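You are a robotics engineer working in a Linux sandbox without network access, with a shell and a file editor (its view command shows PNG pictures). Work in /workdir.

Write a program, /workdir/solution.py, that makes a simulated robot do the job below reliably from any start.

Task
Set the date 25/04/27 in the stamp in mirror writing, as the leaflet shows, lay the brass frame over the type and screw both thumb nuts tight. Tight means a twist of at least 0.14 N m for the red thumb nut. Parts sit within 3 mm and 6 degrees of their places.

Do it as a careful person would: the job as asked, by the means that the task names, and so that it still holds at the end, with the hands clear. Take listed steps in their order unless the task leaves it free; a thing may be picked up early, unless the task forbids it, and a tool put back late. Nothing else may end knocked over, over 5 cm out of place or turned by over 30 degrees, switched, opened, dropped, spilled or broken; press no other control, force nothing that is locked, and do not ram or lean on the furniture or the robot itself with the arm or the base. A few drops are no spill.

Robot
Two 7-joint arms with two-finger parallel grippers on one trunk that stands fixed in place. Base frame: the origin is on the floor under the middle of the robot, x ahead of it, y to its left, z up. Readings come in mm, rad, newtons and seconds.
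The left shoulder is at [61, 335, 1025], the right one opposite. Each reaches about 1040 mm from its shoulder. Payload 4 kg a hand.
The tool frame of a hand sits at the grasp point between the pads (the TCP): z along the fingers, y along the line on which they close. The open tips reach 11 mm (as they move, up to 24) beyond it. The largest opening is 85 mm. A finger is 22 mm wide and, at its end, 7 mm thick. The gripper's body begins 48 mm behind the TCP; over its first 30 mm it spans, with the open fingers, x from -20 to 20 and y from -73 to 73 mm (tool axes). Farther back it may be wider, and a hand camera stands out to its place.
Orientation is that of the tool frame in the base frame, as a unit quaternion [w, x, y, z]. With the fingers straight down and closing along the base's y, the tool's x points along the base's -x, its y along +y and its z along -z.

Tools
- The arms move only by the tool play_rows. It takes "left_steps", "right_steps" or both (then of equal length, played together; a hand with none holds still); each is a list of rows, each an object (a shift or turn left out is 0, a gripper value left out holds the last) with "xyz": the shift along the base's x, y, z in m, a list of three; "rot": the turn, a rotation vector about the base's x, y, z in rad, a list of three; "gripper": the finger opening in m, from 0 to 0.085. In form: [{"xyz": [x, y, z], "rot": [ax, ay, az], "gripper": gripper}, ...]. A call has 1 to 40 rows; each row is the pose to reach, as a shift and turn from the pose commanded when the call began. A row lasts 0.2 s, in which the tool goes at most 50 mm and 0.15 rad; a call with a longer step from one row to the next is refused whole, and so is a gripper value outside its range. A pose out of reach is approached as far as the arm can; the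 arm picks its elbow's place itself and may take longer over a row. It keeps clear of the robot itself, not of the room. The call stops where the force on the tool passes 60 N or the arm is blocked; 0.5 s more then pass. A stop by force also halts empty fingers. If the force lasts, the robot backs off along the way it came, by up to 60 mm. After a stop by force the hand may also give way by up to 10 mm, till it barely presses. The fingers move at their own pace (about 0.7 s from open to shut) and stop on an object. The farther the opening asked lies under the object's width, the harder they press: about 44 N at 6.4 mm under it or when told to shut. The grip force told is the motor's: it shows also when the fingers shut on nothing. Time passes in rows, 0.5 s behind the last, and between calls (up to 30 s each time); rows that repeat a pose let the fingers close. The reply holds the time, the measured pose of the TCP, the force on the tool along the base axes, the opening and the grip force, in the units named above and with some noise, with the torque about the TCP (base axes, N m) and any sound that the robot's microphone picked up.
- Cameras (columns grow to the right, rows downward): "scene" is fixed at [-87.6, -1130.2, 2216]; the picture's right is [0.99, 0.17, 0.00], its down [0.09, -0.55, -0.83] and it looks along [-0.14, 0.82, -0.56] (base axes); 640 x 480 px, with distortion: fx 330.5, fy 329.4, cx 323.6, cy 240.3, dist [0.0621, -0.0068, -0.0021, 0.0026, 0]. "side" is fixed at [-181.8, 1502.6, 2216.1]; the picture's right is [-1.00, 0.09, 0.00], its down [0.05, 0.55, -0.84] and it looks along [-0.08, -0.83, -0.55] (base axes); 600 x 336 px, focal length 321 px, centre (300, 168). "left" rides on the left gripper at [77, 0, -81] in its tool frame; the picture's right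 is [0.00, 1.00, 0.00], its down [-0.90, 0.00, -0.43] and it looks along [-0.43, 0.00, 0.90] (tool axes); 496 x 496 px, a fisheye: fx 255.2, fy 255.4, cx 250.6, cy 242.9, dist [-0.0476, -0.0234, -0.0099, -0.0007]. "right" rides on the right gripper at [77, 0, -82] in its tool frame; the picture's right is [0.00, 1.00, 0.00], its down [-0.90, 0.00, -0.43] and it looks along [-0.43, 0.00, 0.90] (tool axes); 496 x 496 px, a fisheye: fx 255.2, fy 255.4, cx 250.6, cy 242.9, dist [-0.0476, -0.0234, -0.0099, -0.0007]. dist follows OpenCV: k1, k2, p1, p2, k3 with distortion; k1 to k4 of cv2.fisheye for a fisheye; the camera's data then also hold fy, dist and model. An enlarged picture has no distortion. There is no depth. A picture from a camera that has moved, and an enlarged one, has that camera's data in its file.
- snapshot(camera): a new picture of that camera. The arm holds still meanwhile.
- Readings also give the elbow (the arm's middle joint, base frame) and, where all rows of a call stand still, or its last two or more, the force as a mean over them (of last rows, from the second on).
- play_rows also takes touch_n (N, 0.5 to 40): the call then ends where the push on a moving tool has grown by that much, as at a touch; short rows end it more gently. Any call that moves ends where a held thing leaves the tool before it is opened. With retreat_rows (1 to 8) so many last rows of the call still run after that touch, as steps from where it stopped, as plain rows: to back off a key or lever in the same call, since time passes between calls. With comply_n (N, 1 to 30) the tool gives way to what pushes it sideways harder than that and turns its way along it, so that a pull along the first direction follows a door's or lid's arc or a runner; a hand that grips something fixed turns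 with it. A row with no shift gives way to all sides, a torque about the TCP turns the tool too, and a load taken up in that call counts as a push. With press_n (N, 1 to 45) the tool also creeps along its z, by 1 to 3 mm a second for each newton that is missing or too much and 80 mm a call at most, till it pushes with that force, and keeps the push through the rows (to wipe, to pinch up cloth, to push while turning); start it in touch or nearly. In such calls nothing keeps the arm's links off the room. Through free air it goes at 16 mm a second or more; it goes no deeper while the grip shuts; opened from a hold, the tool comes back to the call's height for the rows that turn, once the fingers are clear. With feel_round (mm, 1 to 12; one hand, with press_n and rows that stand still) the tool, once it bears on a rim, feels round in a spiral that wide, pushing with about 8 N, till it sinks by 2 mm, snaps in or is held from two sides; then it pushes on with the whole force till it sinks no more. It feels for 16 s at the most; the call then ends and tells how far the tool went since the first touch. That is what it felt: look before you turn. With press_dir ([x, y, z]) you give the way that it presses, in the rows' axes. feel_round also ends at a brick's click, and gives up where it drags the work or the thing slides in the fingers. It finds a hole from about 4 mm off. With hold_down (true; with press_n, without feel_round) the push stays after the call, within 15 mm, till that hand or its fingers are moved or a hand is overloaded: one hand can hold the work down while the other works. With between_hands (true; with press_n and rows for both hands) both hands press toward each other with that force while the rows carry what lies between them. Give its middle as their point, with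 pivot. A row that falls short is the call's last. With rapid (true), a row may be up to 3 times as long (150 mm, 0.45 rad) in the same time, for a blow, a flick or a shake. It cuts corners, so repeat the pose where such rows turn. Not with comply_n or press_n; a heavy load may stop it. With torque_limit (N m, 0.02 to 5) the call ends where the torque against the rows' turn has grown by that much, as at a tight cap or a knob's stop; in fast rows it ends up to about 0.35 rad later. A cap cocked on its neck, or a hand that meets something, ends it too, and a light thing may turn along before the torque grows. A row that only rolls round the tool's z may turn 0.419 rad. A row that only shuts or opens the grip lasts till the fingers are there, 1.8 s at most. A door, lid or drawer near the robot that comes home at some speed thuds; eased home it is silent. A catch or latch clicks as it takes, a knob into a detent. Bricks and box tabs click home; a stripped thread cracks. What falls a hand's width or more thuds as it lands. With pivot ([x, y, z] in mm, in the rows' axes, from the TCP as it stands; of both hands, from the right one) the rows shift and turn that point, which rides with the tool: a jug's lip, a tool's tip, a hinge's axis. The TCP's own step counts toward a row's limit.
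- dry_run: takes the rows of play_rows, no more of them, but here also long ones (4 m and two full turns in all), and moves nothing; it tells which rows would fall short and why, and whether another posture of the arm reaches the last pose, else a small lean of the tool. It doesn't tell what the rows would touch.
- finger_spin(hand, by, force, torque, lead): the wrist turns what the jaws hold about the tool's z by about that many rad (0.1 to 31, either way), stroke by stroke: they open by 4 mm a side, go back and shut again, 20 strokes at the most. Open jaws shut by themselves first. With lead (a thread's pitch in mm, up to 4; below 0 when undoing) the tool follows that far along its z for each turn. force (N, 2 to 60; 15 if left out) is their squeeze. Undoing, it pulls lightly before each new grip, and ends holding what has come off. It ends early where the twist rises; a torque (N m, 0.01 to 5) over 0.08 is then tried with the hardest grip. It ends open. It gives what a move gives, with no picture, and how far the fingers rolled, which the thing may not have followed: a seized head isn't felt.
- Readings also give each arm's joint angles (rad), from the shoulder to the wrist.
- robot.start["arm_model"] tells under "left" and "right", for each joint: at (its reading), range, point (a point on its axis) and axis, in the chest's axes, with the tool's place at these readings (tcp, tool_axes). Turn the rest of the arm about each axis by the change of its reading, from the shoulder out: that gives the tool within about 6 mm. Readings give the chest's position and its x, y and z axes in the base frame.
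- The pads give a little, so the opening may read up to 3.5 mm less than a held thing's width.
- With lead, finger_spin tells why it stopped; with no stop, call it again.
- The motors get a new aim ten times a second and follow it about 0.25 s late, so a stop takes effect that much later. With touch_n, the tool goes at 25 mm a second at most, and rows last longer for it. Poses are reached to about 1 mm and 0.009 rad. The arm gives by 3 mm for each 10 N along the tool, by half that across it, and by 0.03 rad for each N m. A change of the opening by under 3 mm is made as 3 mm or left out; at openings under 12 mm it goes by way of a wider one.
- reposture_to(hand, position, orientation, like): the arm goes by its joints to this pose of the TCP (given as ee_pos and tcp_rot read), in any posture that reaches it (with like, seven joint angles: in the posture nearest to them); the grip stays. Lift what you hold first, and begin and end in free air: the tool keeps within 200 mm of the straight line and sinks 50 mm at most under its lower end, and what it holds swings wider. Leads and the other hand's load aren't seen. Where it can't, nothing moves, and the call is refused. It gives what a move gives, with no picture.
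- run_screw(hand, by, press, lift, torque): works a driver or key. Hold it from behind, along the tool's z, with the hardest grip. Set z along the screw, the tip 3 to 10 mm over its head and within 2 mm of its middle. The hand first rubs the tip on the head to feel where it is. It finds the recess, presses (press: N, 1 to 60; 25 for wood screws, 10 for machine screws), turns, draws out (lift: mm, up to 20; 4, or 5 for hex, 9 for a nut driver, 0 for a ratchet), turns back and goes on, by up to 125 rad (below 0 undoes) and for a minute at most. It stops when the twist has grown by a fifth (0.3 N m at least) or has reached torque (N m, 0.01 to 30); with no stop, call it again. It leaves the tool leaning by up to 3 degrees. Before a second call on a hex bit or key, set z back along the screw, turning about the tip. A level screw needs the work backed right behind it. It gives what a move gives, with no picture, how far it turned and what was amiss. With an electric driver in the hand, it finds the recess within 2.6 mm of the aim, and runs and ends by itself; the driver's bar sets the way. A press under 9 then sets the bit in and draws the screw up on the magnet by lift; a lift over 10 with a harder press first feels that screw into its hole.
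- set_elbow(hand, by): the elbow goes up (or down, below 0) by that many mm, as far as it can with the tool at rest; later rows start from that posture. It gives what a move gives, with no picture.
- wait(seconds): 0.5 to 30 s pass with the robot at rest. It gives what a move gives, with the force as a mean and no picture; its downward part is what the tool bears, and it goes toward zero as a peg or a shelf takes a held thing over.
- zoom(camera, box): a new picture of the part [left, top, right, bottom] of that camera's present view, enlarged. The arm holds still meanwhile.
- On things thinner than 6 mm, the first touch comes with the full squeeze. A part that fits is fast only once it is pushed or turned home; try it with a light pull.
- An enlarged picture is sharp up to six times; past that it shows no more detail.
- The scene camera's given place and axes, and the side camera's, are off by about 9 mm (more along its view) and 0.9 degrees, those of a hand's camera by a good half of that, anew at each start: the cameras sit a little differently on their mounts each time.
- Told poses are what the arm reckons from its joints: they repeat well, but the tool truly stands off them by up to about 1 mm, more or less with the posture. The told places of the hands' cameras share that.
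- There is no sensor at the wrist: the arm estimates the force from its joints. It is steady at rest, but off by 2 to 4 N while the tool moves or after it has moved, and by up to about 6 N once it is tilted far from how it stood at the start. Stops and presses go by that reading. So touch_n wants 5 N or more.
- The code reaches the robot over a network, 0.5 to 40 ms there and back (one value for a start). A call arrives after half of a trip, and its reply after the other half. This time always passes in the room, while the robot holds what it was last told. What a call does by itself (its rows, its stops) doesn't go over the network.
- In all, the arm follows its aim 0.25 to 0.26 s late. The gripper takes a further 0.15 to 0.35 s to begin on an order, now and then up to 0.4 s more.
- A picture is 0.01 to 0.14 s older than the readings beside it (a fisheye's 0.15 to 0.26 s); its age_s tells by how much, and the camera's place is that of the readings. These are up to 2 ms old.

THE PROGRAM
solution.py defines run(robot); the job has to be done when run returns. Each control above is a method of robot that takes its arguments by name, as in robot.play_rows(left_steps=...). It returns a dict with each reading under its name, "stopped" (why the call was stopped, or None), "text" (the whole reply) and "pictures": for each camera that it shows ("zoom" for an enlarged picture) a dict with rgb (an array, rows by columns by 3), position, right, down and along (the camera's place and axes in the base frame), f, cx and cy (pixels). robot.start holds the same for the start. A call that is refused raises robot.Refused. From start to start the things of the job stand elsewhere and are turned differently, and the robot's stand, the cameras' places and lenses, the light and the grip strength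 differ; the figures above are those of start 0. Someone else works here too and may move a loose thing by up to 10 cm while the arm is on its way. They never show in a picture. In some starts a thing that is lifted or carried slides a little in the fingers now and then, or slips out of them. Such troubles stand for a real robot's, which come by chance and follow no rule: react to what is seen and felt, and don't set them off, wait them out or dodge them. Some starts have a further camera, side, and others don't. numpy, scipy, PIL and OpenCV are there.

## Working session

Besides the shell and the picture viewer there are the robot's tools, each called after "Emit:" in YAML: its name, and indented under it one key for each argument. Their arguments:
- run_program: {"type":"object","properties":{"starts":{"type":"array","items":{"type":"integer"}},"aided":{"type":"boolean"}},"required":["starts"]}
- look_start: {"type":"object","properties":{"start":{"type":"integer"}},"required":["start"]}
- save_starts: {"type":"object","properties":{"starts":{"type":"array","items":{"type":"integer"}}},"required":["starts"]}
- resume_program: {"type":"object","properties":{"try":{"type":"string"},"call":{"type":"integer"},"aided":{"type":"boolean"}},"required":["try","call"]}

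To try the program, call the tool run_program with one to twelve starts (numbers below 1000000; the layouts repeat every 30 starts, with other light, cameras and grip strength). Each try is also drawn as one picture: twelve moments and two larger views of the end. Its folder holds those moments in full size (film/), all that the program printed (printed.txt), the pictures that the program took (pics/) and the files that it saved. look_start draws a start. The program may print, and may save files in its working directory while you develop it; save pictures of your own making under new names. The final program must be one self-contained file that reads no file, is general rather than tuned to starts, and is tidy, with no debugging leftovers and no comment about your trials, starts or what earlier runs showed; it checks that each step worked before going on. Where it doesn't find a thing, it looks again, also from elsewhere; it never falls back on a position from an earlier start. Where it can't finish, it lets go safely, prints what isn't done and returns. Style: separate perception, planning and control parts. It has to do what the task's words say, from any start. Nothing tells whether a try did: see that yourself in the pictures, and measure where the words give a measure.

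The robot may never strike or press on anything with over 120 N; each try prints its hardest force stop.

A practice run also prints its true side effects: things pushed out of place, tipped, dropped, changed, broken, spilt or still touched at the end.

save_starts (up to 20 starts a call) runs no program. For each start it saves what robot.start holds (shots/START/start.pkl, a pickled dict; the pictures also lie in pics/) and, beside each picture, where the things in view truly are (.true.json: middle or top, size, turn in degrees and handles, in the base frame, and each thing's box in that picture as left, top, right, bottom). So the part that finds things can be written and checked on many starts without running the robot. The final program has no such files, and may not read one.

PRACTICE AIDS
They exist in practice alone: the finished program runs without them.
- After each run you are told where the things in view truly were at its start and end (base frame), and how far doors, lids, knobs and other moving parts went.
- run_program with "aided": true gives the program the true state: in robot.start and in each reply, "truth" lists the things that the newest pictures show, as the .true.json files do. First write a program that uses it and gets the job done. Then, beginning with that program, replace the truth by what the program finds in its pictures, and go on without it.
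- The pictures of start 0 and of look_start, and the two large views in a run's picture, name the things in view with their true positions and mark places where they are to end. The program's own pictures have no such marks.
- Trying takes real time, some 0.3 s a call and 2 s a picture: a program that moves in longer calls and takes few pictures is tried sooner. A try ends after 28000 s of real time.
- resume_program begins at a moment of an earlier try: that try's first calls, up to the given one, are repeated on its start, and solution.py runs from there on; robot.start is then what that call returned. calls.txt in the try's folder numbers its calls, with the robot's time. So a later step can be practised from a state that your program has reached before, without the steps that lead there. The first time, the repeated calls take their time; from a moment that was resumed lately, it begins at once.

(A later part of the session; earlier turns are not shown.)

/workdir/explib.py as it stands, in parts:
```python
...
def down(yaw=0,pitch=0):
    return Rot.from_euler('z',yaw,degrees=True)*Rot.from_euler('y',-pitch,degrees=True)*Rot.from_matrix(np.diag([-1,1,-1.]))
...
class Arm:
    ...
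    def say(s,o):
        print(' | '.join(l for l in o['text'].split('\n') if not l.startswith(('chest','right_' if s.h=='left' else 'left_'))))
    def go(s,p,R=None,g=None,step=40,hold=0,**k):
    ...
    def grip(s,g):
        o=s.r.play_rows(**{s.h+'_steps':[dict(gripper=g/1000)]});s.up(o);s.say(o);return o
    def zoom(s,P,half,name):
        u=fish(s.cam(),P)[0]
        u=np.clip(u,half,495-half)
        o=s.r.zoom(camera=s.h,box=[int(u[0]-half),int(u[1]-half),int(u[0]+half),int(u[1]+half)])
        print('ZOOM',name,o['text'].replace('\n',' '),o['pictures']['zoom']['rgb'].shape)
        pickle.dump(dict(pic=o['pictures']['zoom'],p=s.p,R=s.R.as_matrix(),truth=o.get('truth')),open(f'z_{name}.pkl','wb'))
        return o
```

View /workdir/pics/m.png

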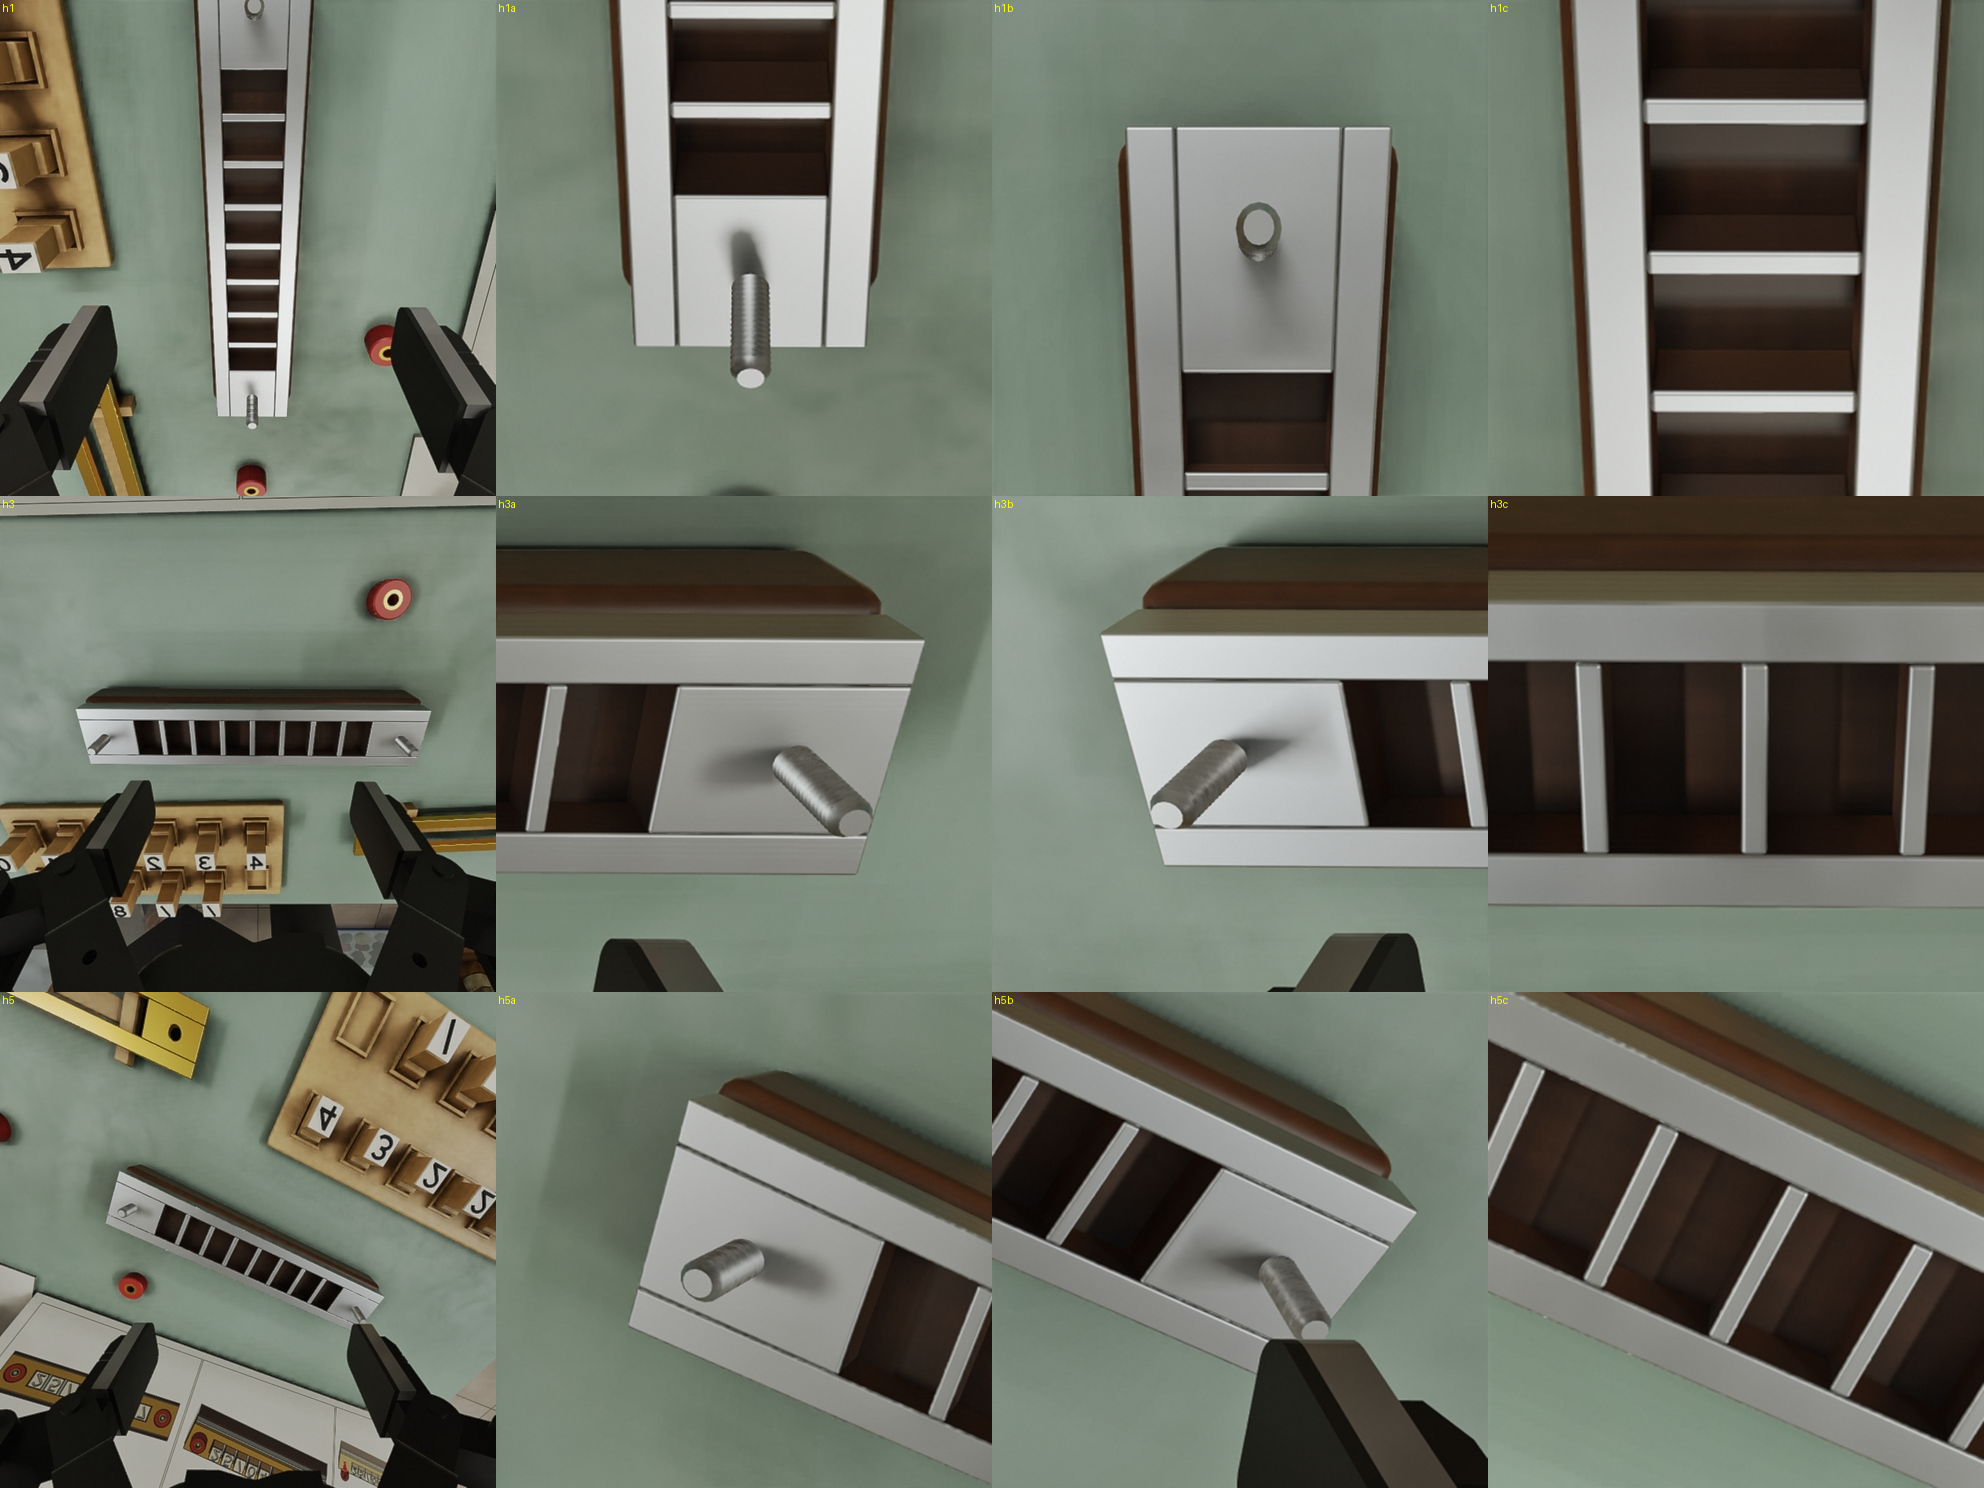

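View /workdir/pics/m2.png

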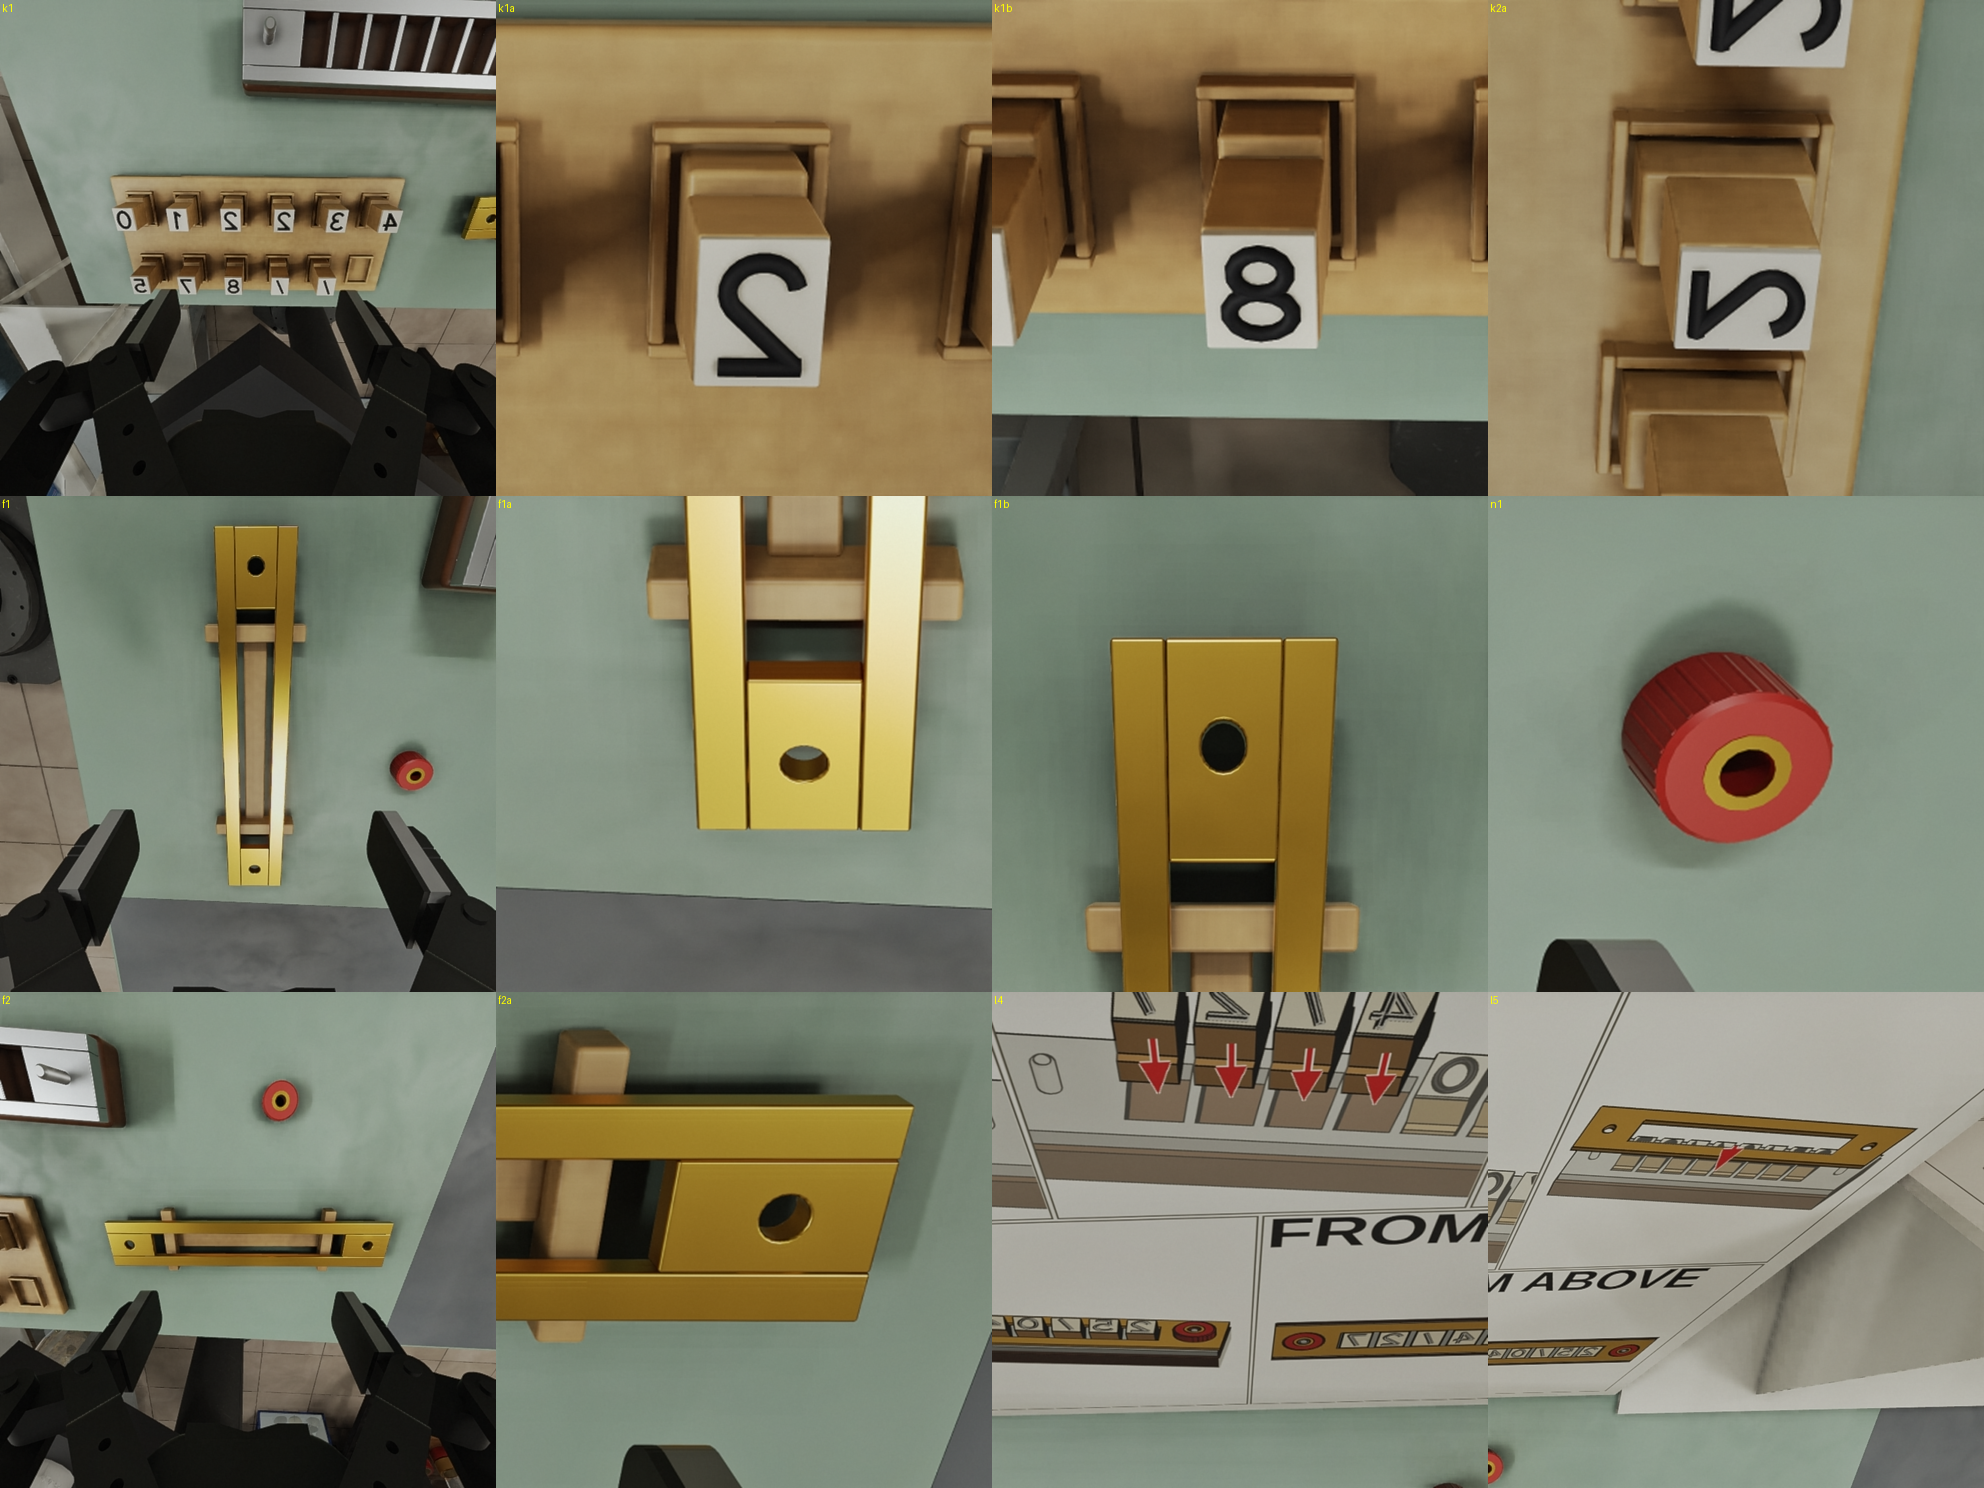

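```bash
cd /workdir; cat > meas.py <<'E'
import numpy as np,pickle,cv2
from scipy.spatial.transform import Rotation as Rot
def load(n,run='runs/004_start11'): return pickle.load(open(f'{run}/z_{n}.pkl','rb'))
def ray(d,uv):
    c=d['pic'];uv=np.atleast_2d(uv).astype(float)
    return np.c_[(uv[:,0]-c['cx'])/c['f'],(uv[:,1]-c['cy'])/c['f'],np.ones(len(uv))]
def ortho(d,c0,yaw,z,xr,yr,s=8):
    c=d['pic'];u=np.array([np.cos(yaw),np.sin(yaw),0]);v=np.array([-u[1],u[0],0])
    X,Y=np.meshgrid(np.arange(xr[0],xr[1],1/s),np.arange(yr[1],yr[0],-1/s))
    P=np.array([c0[0],c0[1],z])+X[...,None]*u+Y[...,None]*v-c['position']
    w=P@c['along']
    return cv2.remap(c['rgb'],(c['cx']+c['f']*(P@c['right'])/w).astype('f4'),(c['cy']+c['f']*(P@c['down'])/w).astype('f4'),cv2.INTER_CUBIC)
if __name__=='__main__':
    from scipy.optimize import least_squares
    # hand-picked corners
    T=lambda x,y:(x%496,y%496)
    obs=[]
    def o(v,name,x,y): obs.append((v,name,T(x,y)))
    # names -> model points
    o('h1a','c+-',635,345);o('h1a','c++',865,347);o('h1a','p+-',675,196);o('h1a','p++',828,196);o('h1a','s+',751,378)
    o('h1b','c--',1126,127);o('h1b','c-+',1390,128);o('h1b','p--',1183,372);o('h1b','p-+',1333,372);o('h1b','s-',1258,227)
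    o('h3a','c++',925,640);o('h3a','c+-',857,874);o('h3a','p++',678,686);o('h3a','p+-',648,833);o('h3a','s+',853,821)
    o('h3b','c-+',1101,635);o('h3b','c--',1164,865);o('h3b','p-+',1341,681);o('h3b','p--',1369,826);o('h3b','s-',1167,814)
    o('h5a','c+-',690,1101);o('h5a','c++',628,1325);o('h5a','p+-',884,1241);o('h5a','p++',838,1374);o('h5a','s+',698,1283)
    o('h5b','c--',1417,1212);o('h5b','p--',1224,1168);o('h5b','p-+',1141,1281);o('h5b','s-',1315,1330)
    def res(p):
        cx,cy,z,yaw,w,pl,pw,sx,sz,L=p[:10];u=np.array([np.cos(yaw),np.sin(yaw),0]);v=np.array([-u[1],u[0],0])
        r=[]
        for vw,n,uv in obs:
            d=load(vw);c=d['pic'];sg=lambda ch:1 if ch=='+' else -1
            q={'c':lambda:(sg(n[1])*L,sg(n[2])*w,0),'p':lambda:(sg(n[1])*pl,sg(n[2])*pw,0),'s':lambda:(sg(n[1])*sx,0,sz)}[n[0]]()
            P=np.array([cx,cy,z+q[2]])+q[0]*u+q[1]*v
            M=np.array([c['right'],c['down'],c['along']])
            k=Rot.from_rotvec(p[13:16]).apply(M@(P-c['position'])-p[10:13])
            r+=[c['cx']+c['f']*k[0]/k[2]-uv[0],c['cy']+c['f']*k[1]/k[2]-uv[1]]
        return np.r_[r,p[10:13]/5,(L-104)*100,(z-751)*10]
    s=least_squares(res,[416,593,751,np.radians(-46),19,70,12,88,20,104,0,0,0,0,0,0])
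    print(s.x.round(3),np.degrees(s.x[13:]),s.fun.round(1))
E
python3 meas.py
```

```text
[ 4.16020e+02  5.93277e+02  7.50996e+02 -7.21000e-01  1.89070e+01
  7.14550e+01  1.18700e+01  8.98990e+01  1.75050e+01  1.04000e+02
 -7.16500e+00  2.17100e+00 -4.84800e+00 -1.70000e-02 -3.00000e-02
  8.00000e-02] [-0.98532317 -1.7267755   4.59219545] [ 2.9  1.7  2.5  0.   1.3 -1.   1.9 -0.8  2.4 -1.3  1.1  1.4 -2.2 -0.3
 -0.5 -1.4 -2.  -1.6 -0.  -0.6 -1.5  1.3 -0.3  2.2 -0.7  1.   0.2  1.2
  0.9  2.4 -0.1 -2.  -1.1  0.6  0.7 -0.1 -0.9  0.9  0.5 -0.5 -0.  -1.6
 -0.  -0.2 -0.   0.  -1.3 -0.3  0.3 -1.  -0.1 -0.1 -2.1 -1.  -0.9  0.3
 -0.9  0.6 -1.4  0.4 -1.   0.  -0. ]
```

```bash
cd /workdir; cat > meas2.py <<'E'
import numpy as np,pickle,cv2
from meas import *
from scipy.optimize import least_squares
from scipy.ndimage import map_coordinates, gaussian_filter
def proj(d,P,cal):
    c=d['pic'];M=np.array([c['right'],c['down'],c['along']])
    k=Rot.from_rotvec(cal[3:]).apply((P-c['position'])@M.T-cal[:3])
    return np.c_[c['cx']+c['f']*k[:,0]/k[:,2],c['cy']+c['f']*k[:,1]/k[:,2]]
def place(Q,pose):
    return Rot.from_euler('z',pose[3]).apply(Q)+pose[:3]
def seg(a,b,n=6,m=.15):
    a=np.array(a,float);b=np.array(b,float);t=np.linspace(m,1-m,n)[:,None]
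    return np.c_[a+(b-a)*t,np.tile((b-a)/np.linalg.norm(b-a),(n,1))]
def circ(c,r,n=16):
    a=np.linspace(0,2*np.pi,n,endpoint=False)
    return np.c_[c[0]+r*np.cos(a),c[1]+r*np.sin(a),np.full(n,c[2]),-np.sin(a),np.cos(a),0*a]
def fit(views,model,dims0,pose0,cal0,names,prior,ws=(12,8,5,3,3,3),tag='x'):
    D=[load(v) for v in views];G=[gaussian_filter(np.sqrt(d['pic']['rgb'].astype(float)),(1,1,0)) for d in D]
    grp={};gi=[grp.setdefault(v[:2],len(grp)) for v in views]
    nd=len(dims0);x=np.r_[dims0,pose0,cal0,np.zeros(3*len(grp))];x0=x.copy()
    def pts(x,k):
        m=model(x[:nd]);ps=x[nd:nd+4].copy();ps[:3]+=x[nd+10+3*gi[k]:nd+13+3*gi[k]]
        return proj(D[k],place(m[:,:3],ps),x[nd+4:nd+10]),proj(D[k],place(m[:,:3]+.1*m[:,3:],ps),x[nd+4:nd+10])
    for w in ws:
        C=[]
        for k in range(len(D)):
            a,b=pts(x,k);t=b-a;t/=np.linalg.norm(t,axis=1)[:,None];n=np.c_[-t[:,1],t[:,0]]
            ww=w*min(1,D[k]['pic']['f']/1300)+1
            s=np.arange(-ww-1,ww+1.01,.25)
            pr=0
            for o in (-2,0,2):
                U=a[:,None]+s[None,:,None]*n[:,None]+o*t[:,None]
                pr=pr+np.stack([map_coordinates(G[k][...,c],[U[...,1],U[...,0]],order=1) for c in range(3)],-1)/3
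            g=np.linalg.norm(pr[:,4:]-pr[:,:-4],axis=2);j=g.argmax(1)
            ok=(a.min(1)>10)&(a.max(1)<486)&(g.max(1)>.5)&(j>0)&(j<g.shape[1]-1)
            C.append((ok,a+s[j+2][:,None]*n,n))
        def res(x): return np.concatenate([((pts(x,k)[0]-q)*n).sum(1)[ok] for k,(ok,q,n) in enumerate(C)]+[prior(x,x0,nd),x[nd+10:]/.3])
        s=least_squares(res,x,loss='cauchy',f_scale=max(1,w/4),max_nfev=15);x=s.x
    print(dict(zip(names,x[:nd].round(2))),'pose',x[nd:nd+3].round(2),np.degrees(x[nd+3]).round(2),'cal',x[nd+4:nd+7].round(2),np.degrees(x[nd+7:nd+10]).round(2),'shifts',x[nd+10:].round(2),'med',np.median(abs(s.fun)))
    ims=[]
    for k in range(len(D)):
        im=D[k]['pic']['rgb'][...,::-1].copy()
        for p in pts(x,k)[0]:
            if abs(p).max()<2000: cv2.circle(im,(int(p[0]*16),int(p[1]*16)),20,(0,0,255),-1,cv2.LINE_AA,4)
        ims.append(im)
    while len(ims)%4: ims.append(0*im)
    cv2.imwrite(f'pics/{tag}.png',np.vstack([np.hstack(ims[i:i+4]) for i in range(0,len(ims),4)]))
    return x
def holder(d):
    L,w,pitch,pa,pb,sx,sz,sr,ea=d;S=[]
    for s in (-1,1):
        S+=[seg((-L,s*w,0),(L,s*w,0),30,.02),seg((s*L,-w,0),(s*L,w,0),8),circ((s*sx,0,sz),sr)]
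        for i in range(8):
            c=(i-3.5)*pitch
            e=ea if (i,s) in((0,-1),(7,1)) else abs(pa)
            S+=[seg((c-pa,s*pb,0),(c+pa,s*pb,0),4),seg((c+s*e,-pb,0),(c+s*e,pb,0),5)]
    return np.vstack(S)
if __name__=='__main__':
    # gauge: undo the yaw ambiguity of the hand fit
    d=load('h1');c=d['pic'];M=np.array([c['right'],c['down'],c['along']])
    cal=np.array([-7.165,2.171,-4.848,-.0172,-.0301,.0801]);dl=np.radians(-46+41.31)
    Rc=Rot.from_rotvec(cal[3:]).as_matrix()@M;pos=c['position']+M.T@cal[:3]
    Z=Rot.from_euler('z',dl).as_matrix();o=np.array([416,593.3,0]);pos=Z@(pos-o)+o;Rc=Rc@Z.T
    cal=np.r_[M@(pos+[0,0,2]-c['position']),Rot.from_matrix(Rc@M.T).as_rotvec()];print(cal)
    V=[f'h{i}{s}' for i in (1,2,3,4,5) for s in ('','a','b','c')]
    pr=lambda x,x0,nd:np.r_[(x[nd+2]-753)*30]
    x=fit(V,holder,[104,18.9,18.2,7.9,12,89.9,17.6,2,7.9],[416,593.3,753,np.radians(-46)],cal,'L w pitch pa pb sx sz sr ea'.split(),pr,tag='m')
    np.save('cal11.npy',x[13:19])
E
time python3 meas2.py
```

```text
[-8.79763583e-01  2.67924247e+00 -6.79968869e+00 -1.72222906e-02
  4.27999637e-03  5.81272979e-03]
{'L': np.float64(101.96), 'w': np.float64(18.63), 'pitch': np.float64(17.85), 'pa': np.float64(7.49), 'pb': np.float64(11.88), 'sx': np.float64(88.2), 'sz': np.float64(17.34), 'sr': np.float64(1.99), 'ea': np.float64(7.48)} pose [415.86 593.51 753.  ] -45.97 cal [-1.08  0.82 -3.21] [-0.41  0.18  0.38] shifts [ 0.04 -0.33  0.46 -0.08  0.06  0.02  0.31  0.07 -0.31 -0.23  0.06 -0.41
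  0.04 -0.03  0.41] med 0.4246532648093023
real	0m29.461s
user	0m33.986s
sys	0m0.195s
```

View /workdir/pics/m.png

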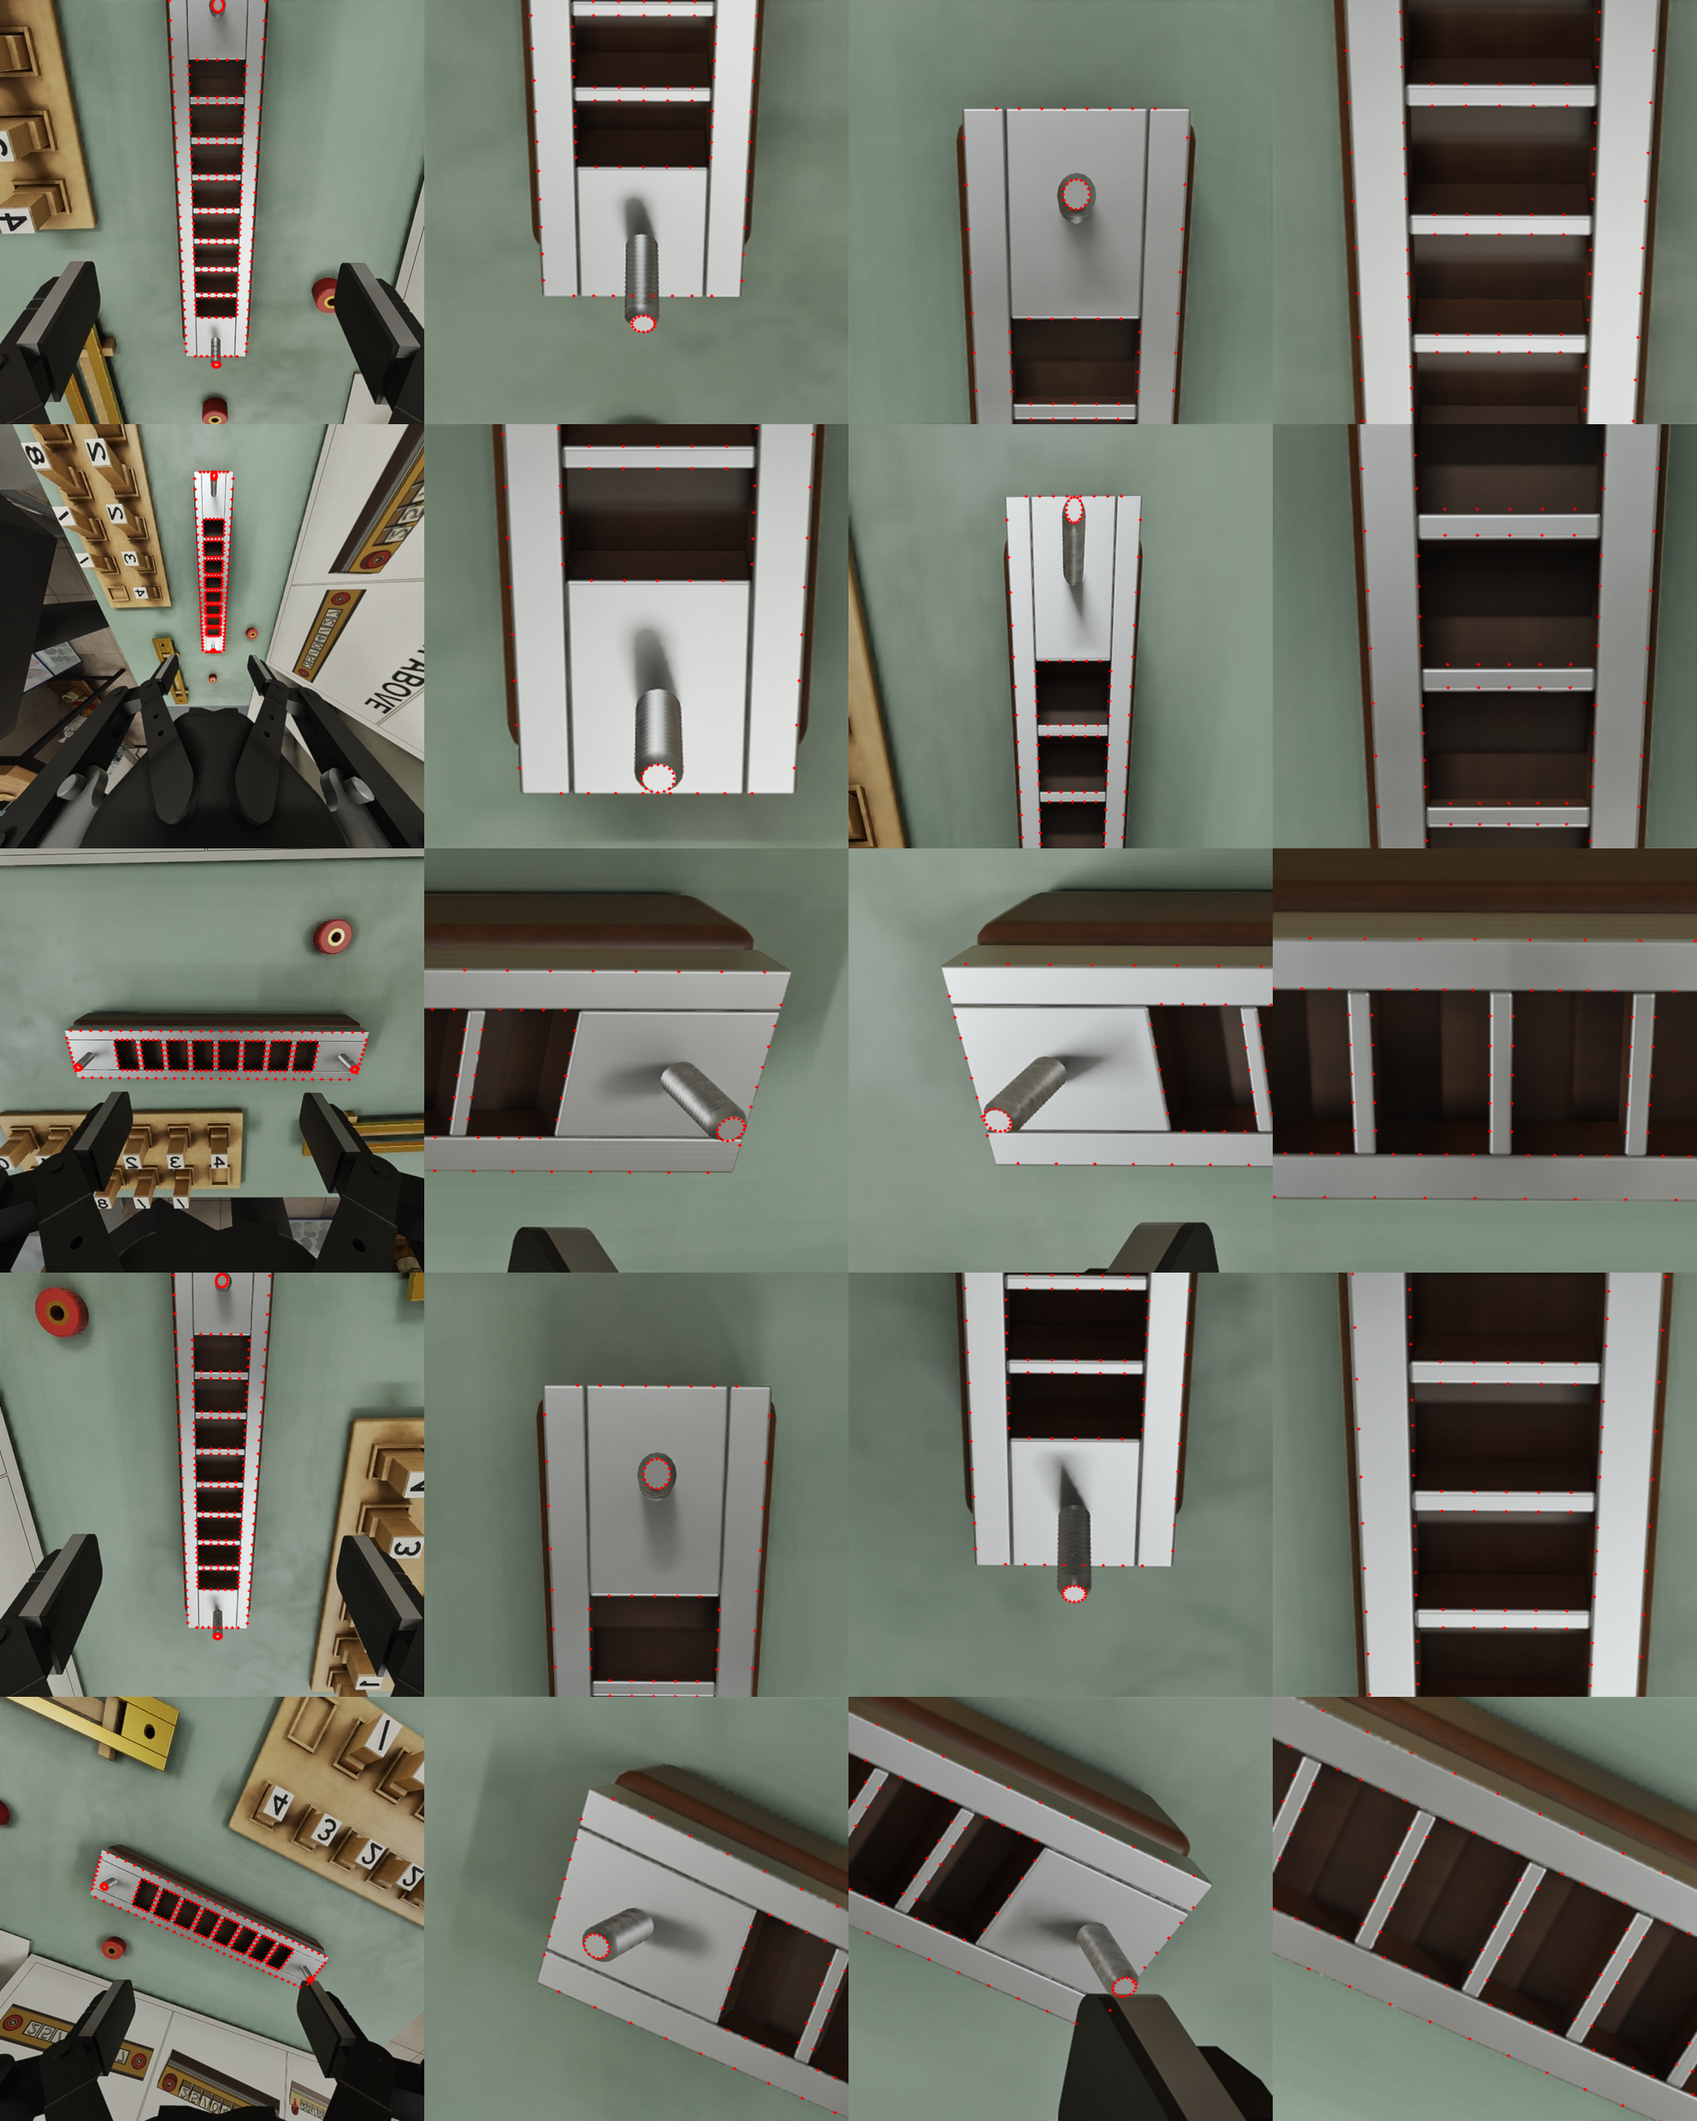

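```bash
cd /workdir; cat explib.py > solution.py; cat >> solution.py <<'E'
def run(robot):
    a=Arm(robot,'left')
    H=np.array([416,593,750.]);u=np.array([np.cos(np.radians(-46)),np.sin(np.radians(-46)),0]);v=np.array([-u[1],u[0],0]);Z=np.array([0,0,1.])
    def fing(n,g):
        for s in (-1,1):
            a.zoom(a.p+a.R.apply([0,s*g/2,8]),45,f'{n}{"ab"[s>0]}')
    a.go([430,520,1000],down(0))
    a.go(H+70*Z,down(-46),hold=4)
    a.zoom(H+80*u,40,'h1a'); a.zoom(H-80*u,50,'h1b');a.zoom(H,40,'h1c')
    a.go(H+70*Z+77*u,down(-46),hold=4)
    a.zoom(H+80*u,40,'h2a'); a.zoom(H-80*u,50,'h2b');a.zoom(H,40,'h2c')
    a.go(H+130*Z,down(-136),hold=4)
    a.zoom(H,90,'h6')
    a.go(H+70*Z,down(-136),hold=4)
    a.zoom(H+80*u,40,'h3a'); a.zoom(H-80*u,40,'h3b');a.zoom(H,40,'h3c')
    a.go(H+70*Z,down(-226),hold=4)
    a.zoom(H+80*u,50,'h4a'); a.zoom(H-80*u,40,'h4b');a.zoom(H,40,'h4c')
    a.go(H+100*Z,down(-290),hold=4)
    a.zoom(H+80*u,40,'h5a'); a.zoom(H-80*u,40,'h5b');a.zoom(H,40,'h5c')
    a.go(H+100*Z,down(-180))
    F=np.array([479,391,735.])
    a.go(F+80*Z,down(-132),hold=4)
    a.zoom(F,160,'f2');a.zoom(F+80*u,40,'f2a');a.zoom(F-80*u,40,'f2b');a.zoom([556,448,726],30,'n2')
    a.go(F+80*Z,down(-42),hold=4)
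    a.zoom(F,140,'f1');a.zoom(F+80*u,40,'f1a');a.zoom(F-80*u,50,'f1b');a.zoom([556,448,726],30,'n1')
    a.go([400,460,800],down(-44),hold=4)
    fing('g85',85)
    for g in (50,30,17,0):
        a.grip(g);robot.wait(seconds=.6);fing(f'g{g}',g);print('W',a.o['left_gripper_width'])
    a.go([400,460,755],hold=2)
    a.go([400,460,735],touch_n=5,step=2)
    a.say(robot.wait(seconds=.6))
    a.go([400,460,820],g=32)
    K=np.array([259,568,745.])
    a.go(K+80*Z,down(-134),hold=4)
    a.zoom(K,165,'k1'); a.zoom([293,575,745],40,'k1a');a.zoom([226,561,745],40,'k1b')
    a.go(K+80*Z,down(-44),hold=4)
    a.zoom(K,165,'k2'); a.zoom([293,575,745],40,'k2a');a.zoom([265,601,745],40,'k2b')
    T=np.array([292.5,574.6,760.])
    a.go(T+40*Z,hold=4)
    a.go(T+12*Z,hold=4,step=10)
    a.zoom(T,60,'t1')
    a.grip(0);robot.wait(seconds=.6)
    a.zoom(T,60,'t2')
    a.go(T+60*Z,hold=4,step=10)
    a.zoom(a.p-20*Z,50,'t3')
    a.go(H+[0,0,75]+63.7*u,down(-46),hold=4)
    a.zoom(a.p-25*Z,60,'t4')
    a.go(H+[0,0,52]+63.7*u,down(-46),hold=4)
    a.zoom(a.p-25*Z,60,'t5')
    robot.snapshot(camera='left')
E
```

```text
(no output)
```

Emit:
run_program:
  starts: [11]
  aided: true

```text
start 11: the program ran to its end; ended at 66 s after 78 calls; force stops 0; side effects: stamp type1 is still touched; picture: runs/005_start11/film.png
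truly, at the start (base frame, mm): date stamp holder middle [416.0, 593.0, 745.0], turned -46.0 degrees; zero type middle [211.0, 655.0, 744.0], turned -44.0 degrees; two type middle [265.0, 601.0, 744.0], turned -44.0 degrees; two type middle [293.0, 575.0, 744.0], turned -44.0 degrees; four type middle [347.0, 521.0, 744.0], turned -44.0 degrees; five type middle [172.0, 615.0, 744.0], turned -44.0 degrees; seven type middle [199.0, 588.0, 744.0], turned -44.0 degrees; slash type middle [253.0, 535.0, 744.0], turned -44.0 degrees; slash type middle [280.0, 508.0, 744.0], turned -44.0 degrees; brass clamp frame middle [479.0, 391.0, 732.0], turned -42.0 degrees; red thumb nut middle [525.0, 590.0, 726.0], turned 131.0 degrees; red thumb nut middle [556.0, 448.0, 726.0], turned 80.0 degrees; frame rest middle [479.0, 391.0, 725.0], turned -42.0 degrees; three type middle [320.0, 548.0, 744.0], turned -44.0 degrees; eight type middle [226.0, 561.0, 744.0], turned -44.0 degrees; type rack middle [259.0, 568.0, 726.0], turned -44.0 degrees
truly, at the end (base frame, mm): date stamp holder middle [416.0, 593.0, 745.0], turned -46.0 degrees; zero type middle [211.0, 655.0, 744.0], turned -44.0 degrees; two type middle [265.0, 601.0, 744.0], turned -44.0 degrees; two type middle [460.0, 548.0, 774.0], turned -46.0 degrees; four type middle [347.0, 521.0, 744.0], turned -44.0 degrees; five type middle [172.0, 615.0, 744.0], turned -44.0 degrees; seven type middle [199.0, 588.0, 744.0], turned -44.0 degrees; slash type middle [253.0, 535.0, 744.0], turned -44.0 degrees; slash type middle [280.0, 508.0, 744.0], turned -44.0 degrees; brass clamp frame middle [478.0, 391.0, 732.0], turned -42.0 degrees; red thumb nut middle [525.0, 590.0, 726.0], turned 131.0 degrees; red thumb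 nut middle [556.0, 448.0, 726.0], turned 80.0 degrees; three type middle [320.0, 548.0, 744.0], turned -44.0 degrees; frame rest middle [479.0, 391.0, 725.0], turned -42.0 degrees; type rack middle [259.0, 568.0, 726.0], turned -44.0 degrees; date stamp leaflet middle [529.0, 784.0, 853.0], turned -45.0 degrees
2.8] | left_tcp_rot: [-0.001, 0.375, 0.927, -0.001] | left_wrist_force: [-1.2, -1.7, 0.0] | left_mean force: [-1.3, -1.65, -0.03] | left_ft_torque: [0.18, -0.05, 0.01] | left_gripper_width: 31.9 | left_gripper_force: 0.0 | left_joint angles: [-0.553, 0.592, 0.354, 2.224, -0.515, 0.405, -1.042] | left_elbow: [257.8, 459.0, 1373.0] | left joints allow a turn about the tool's z of: [5.76, -2.793]
ZOOM t1 3.68 times; it has an f, cx and cy of its own (496, 496, 3)
time_s: 58.8 | left_ee_pos: [292.1, 574.0, 772.9] | left_tcp_rot: [-0.001, 0.375, 0.927, -0.001] | left_wrist_force: [-1.3, -1.6, 0.1] | left_mean force: [-1.37, -1.72, 0.05] | left_ft_torque: [0.16, -0.06, 0.04] | left_gripper_width: 16.7 | left_gripper_force: 22.6 | left_joint angles: [-0.553, 0.592, 0.354, 2.224, -0.515, 0.405, -1.042] | left_elbow: [257.8, 459.0, 1373.0] | left joints allow a turn about the tool's z of: [5.76, -2.793]
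ZOOM t2 3.68 times; it has an f, cx and cy of its own (496, 496, 3)
time_s: 62.2 | left_ee_pos: [292.5, 574.7, 819.5] | left_tcp_rot: [0.0, 0.375, 0.927, -0.001] | left_wrist_force: [-0.5, 0.0, 0.3] | left_mean force: [-0.54, -0.25, 0.43] | left_ft_torque: [-0.01, 0.15, -0.03] | left_gripper_width: 16.7 | left_gripper_force: 23.1 | left_joint angles: [-0.457, 0.478, 0.476, 2.189, -0.408, 0.562, -1.134] | left_elbow: [233.0, 422.1, 1396.9] | left joints allow a turn about the tool's z of: [5.934, -2.793]
ZOOM t3 4.57 times; it has an f, cx and cy of its own (496, 496, 3)
time_s: 64.6 | left_ee_pos: [460.7, 547.0, 825.2] | left_tcp_rot: [-0.001, 0.391, 0.92, 0.0] | left_wrist_force: [-1.0, -1.1, 0.8] | left_mean force: [-0.58, -0.93, 0.64] | left_ft_torque: [0.11, 0.0, -0.12] | left_gripper_width: 16.7 | left_gripper_force: 22.8 | left_joint angles: [-0.169, 0.654, 0.496, 1.798, -0.414, 0.794, -1.466] | left_elbow: [313.9, 379.9, 1356.8] | left joints allow a turn about the tool's z of: [5.934, -2.269]
ZOOM t4 3.77 times; it has an f, cx and cy of its own (496, 496, 3)
time_s: 66.2 | left_ee_pos: [459.7, 547.2, 802.0] | left_tcp_rot: [-0.001, 0.391, 0.92, 0.0] | left_wrist_force: [-1.7, -1.3, 0.8] | left_mean force: [-1.59, -1.25, 0.57] | left_ft_torque: [0.18, -0.29, 0.08] | left_gripper_width: 16.7 | left_gripper_force: 22.7 | left_joint angles: [-0.187, 0.695, 0.471, 1.817, -0.443, 0.737, -1.442] | left_elbow: [326.2, 385.9, 1346.0] | left joints allow a turn about the tool's z of: [5.934, -2.269]
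ZOOM t5 3.77 times; it has an f, cx and cy of its own (496, 496, 3)
```

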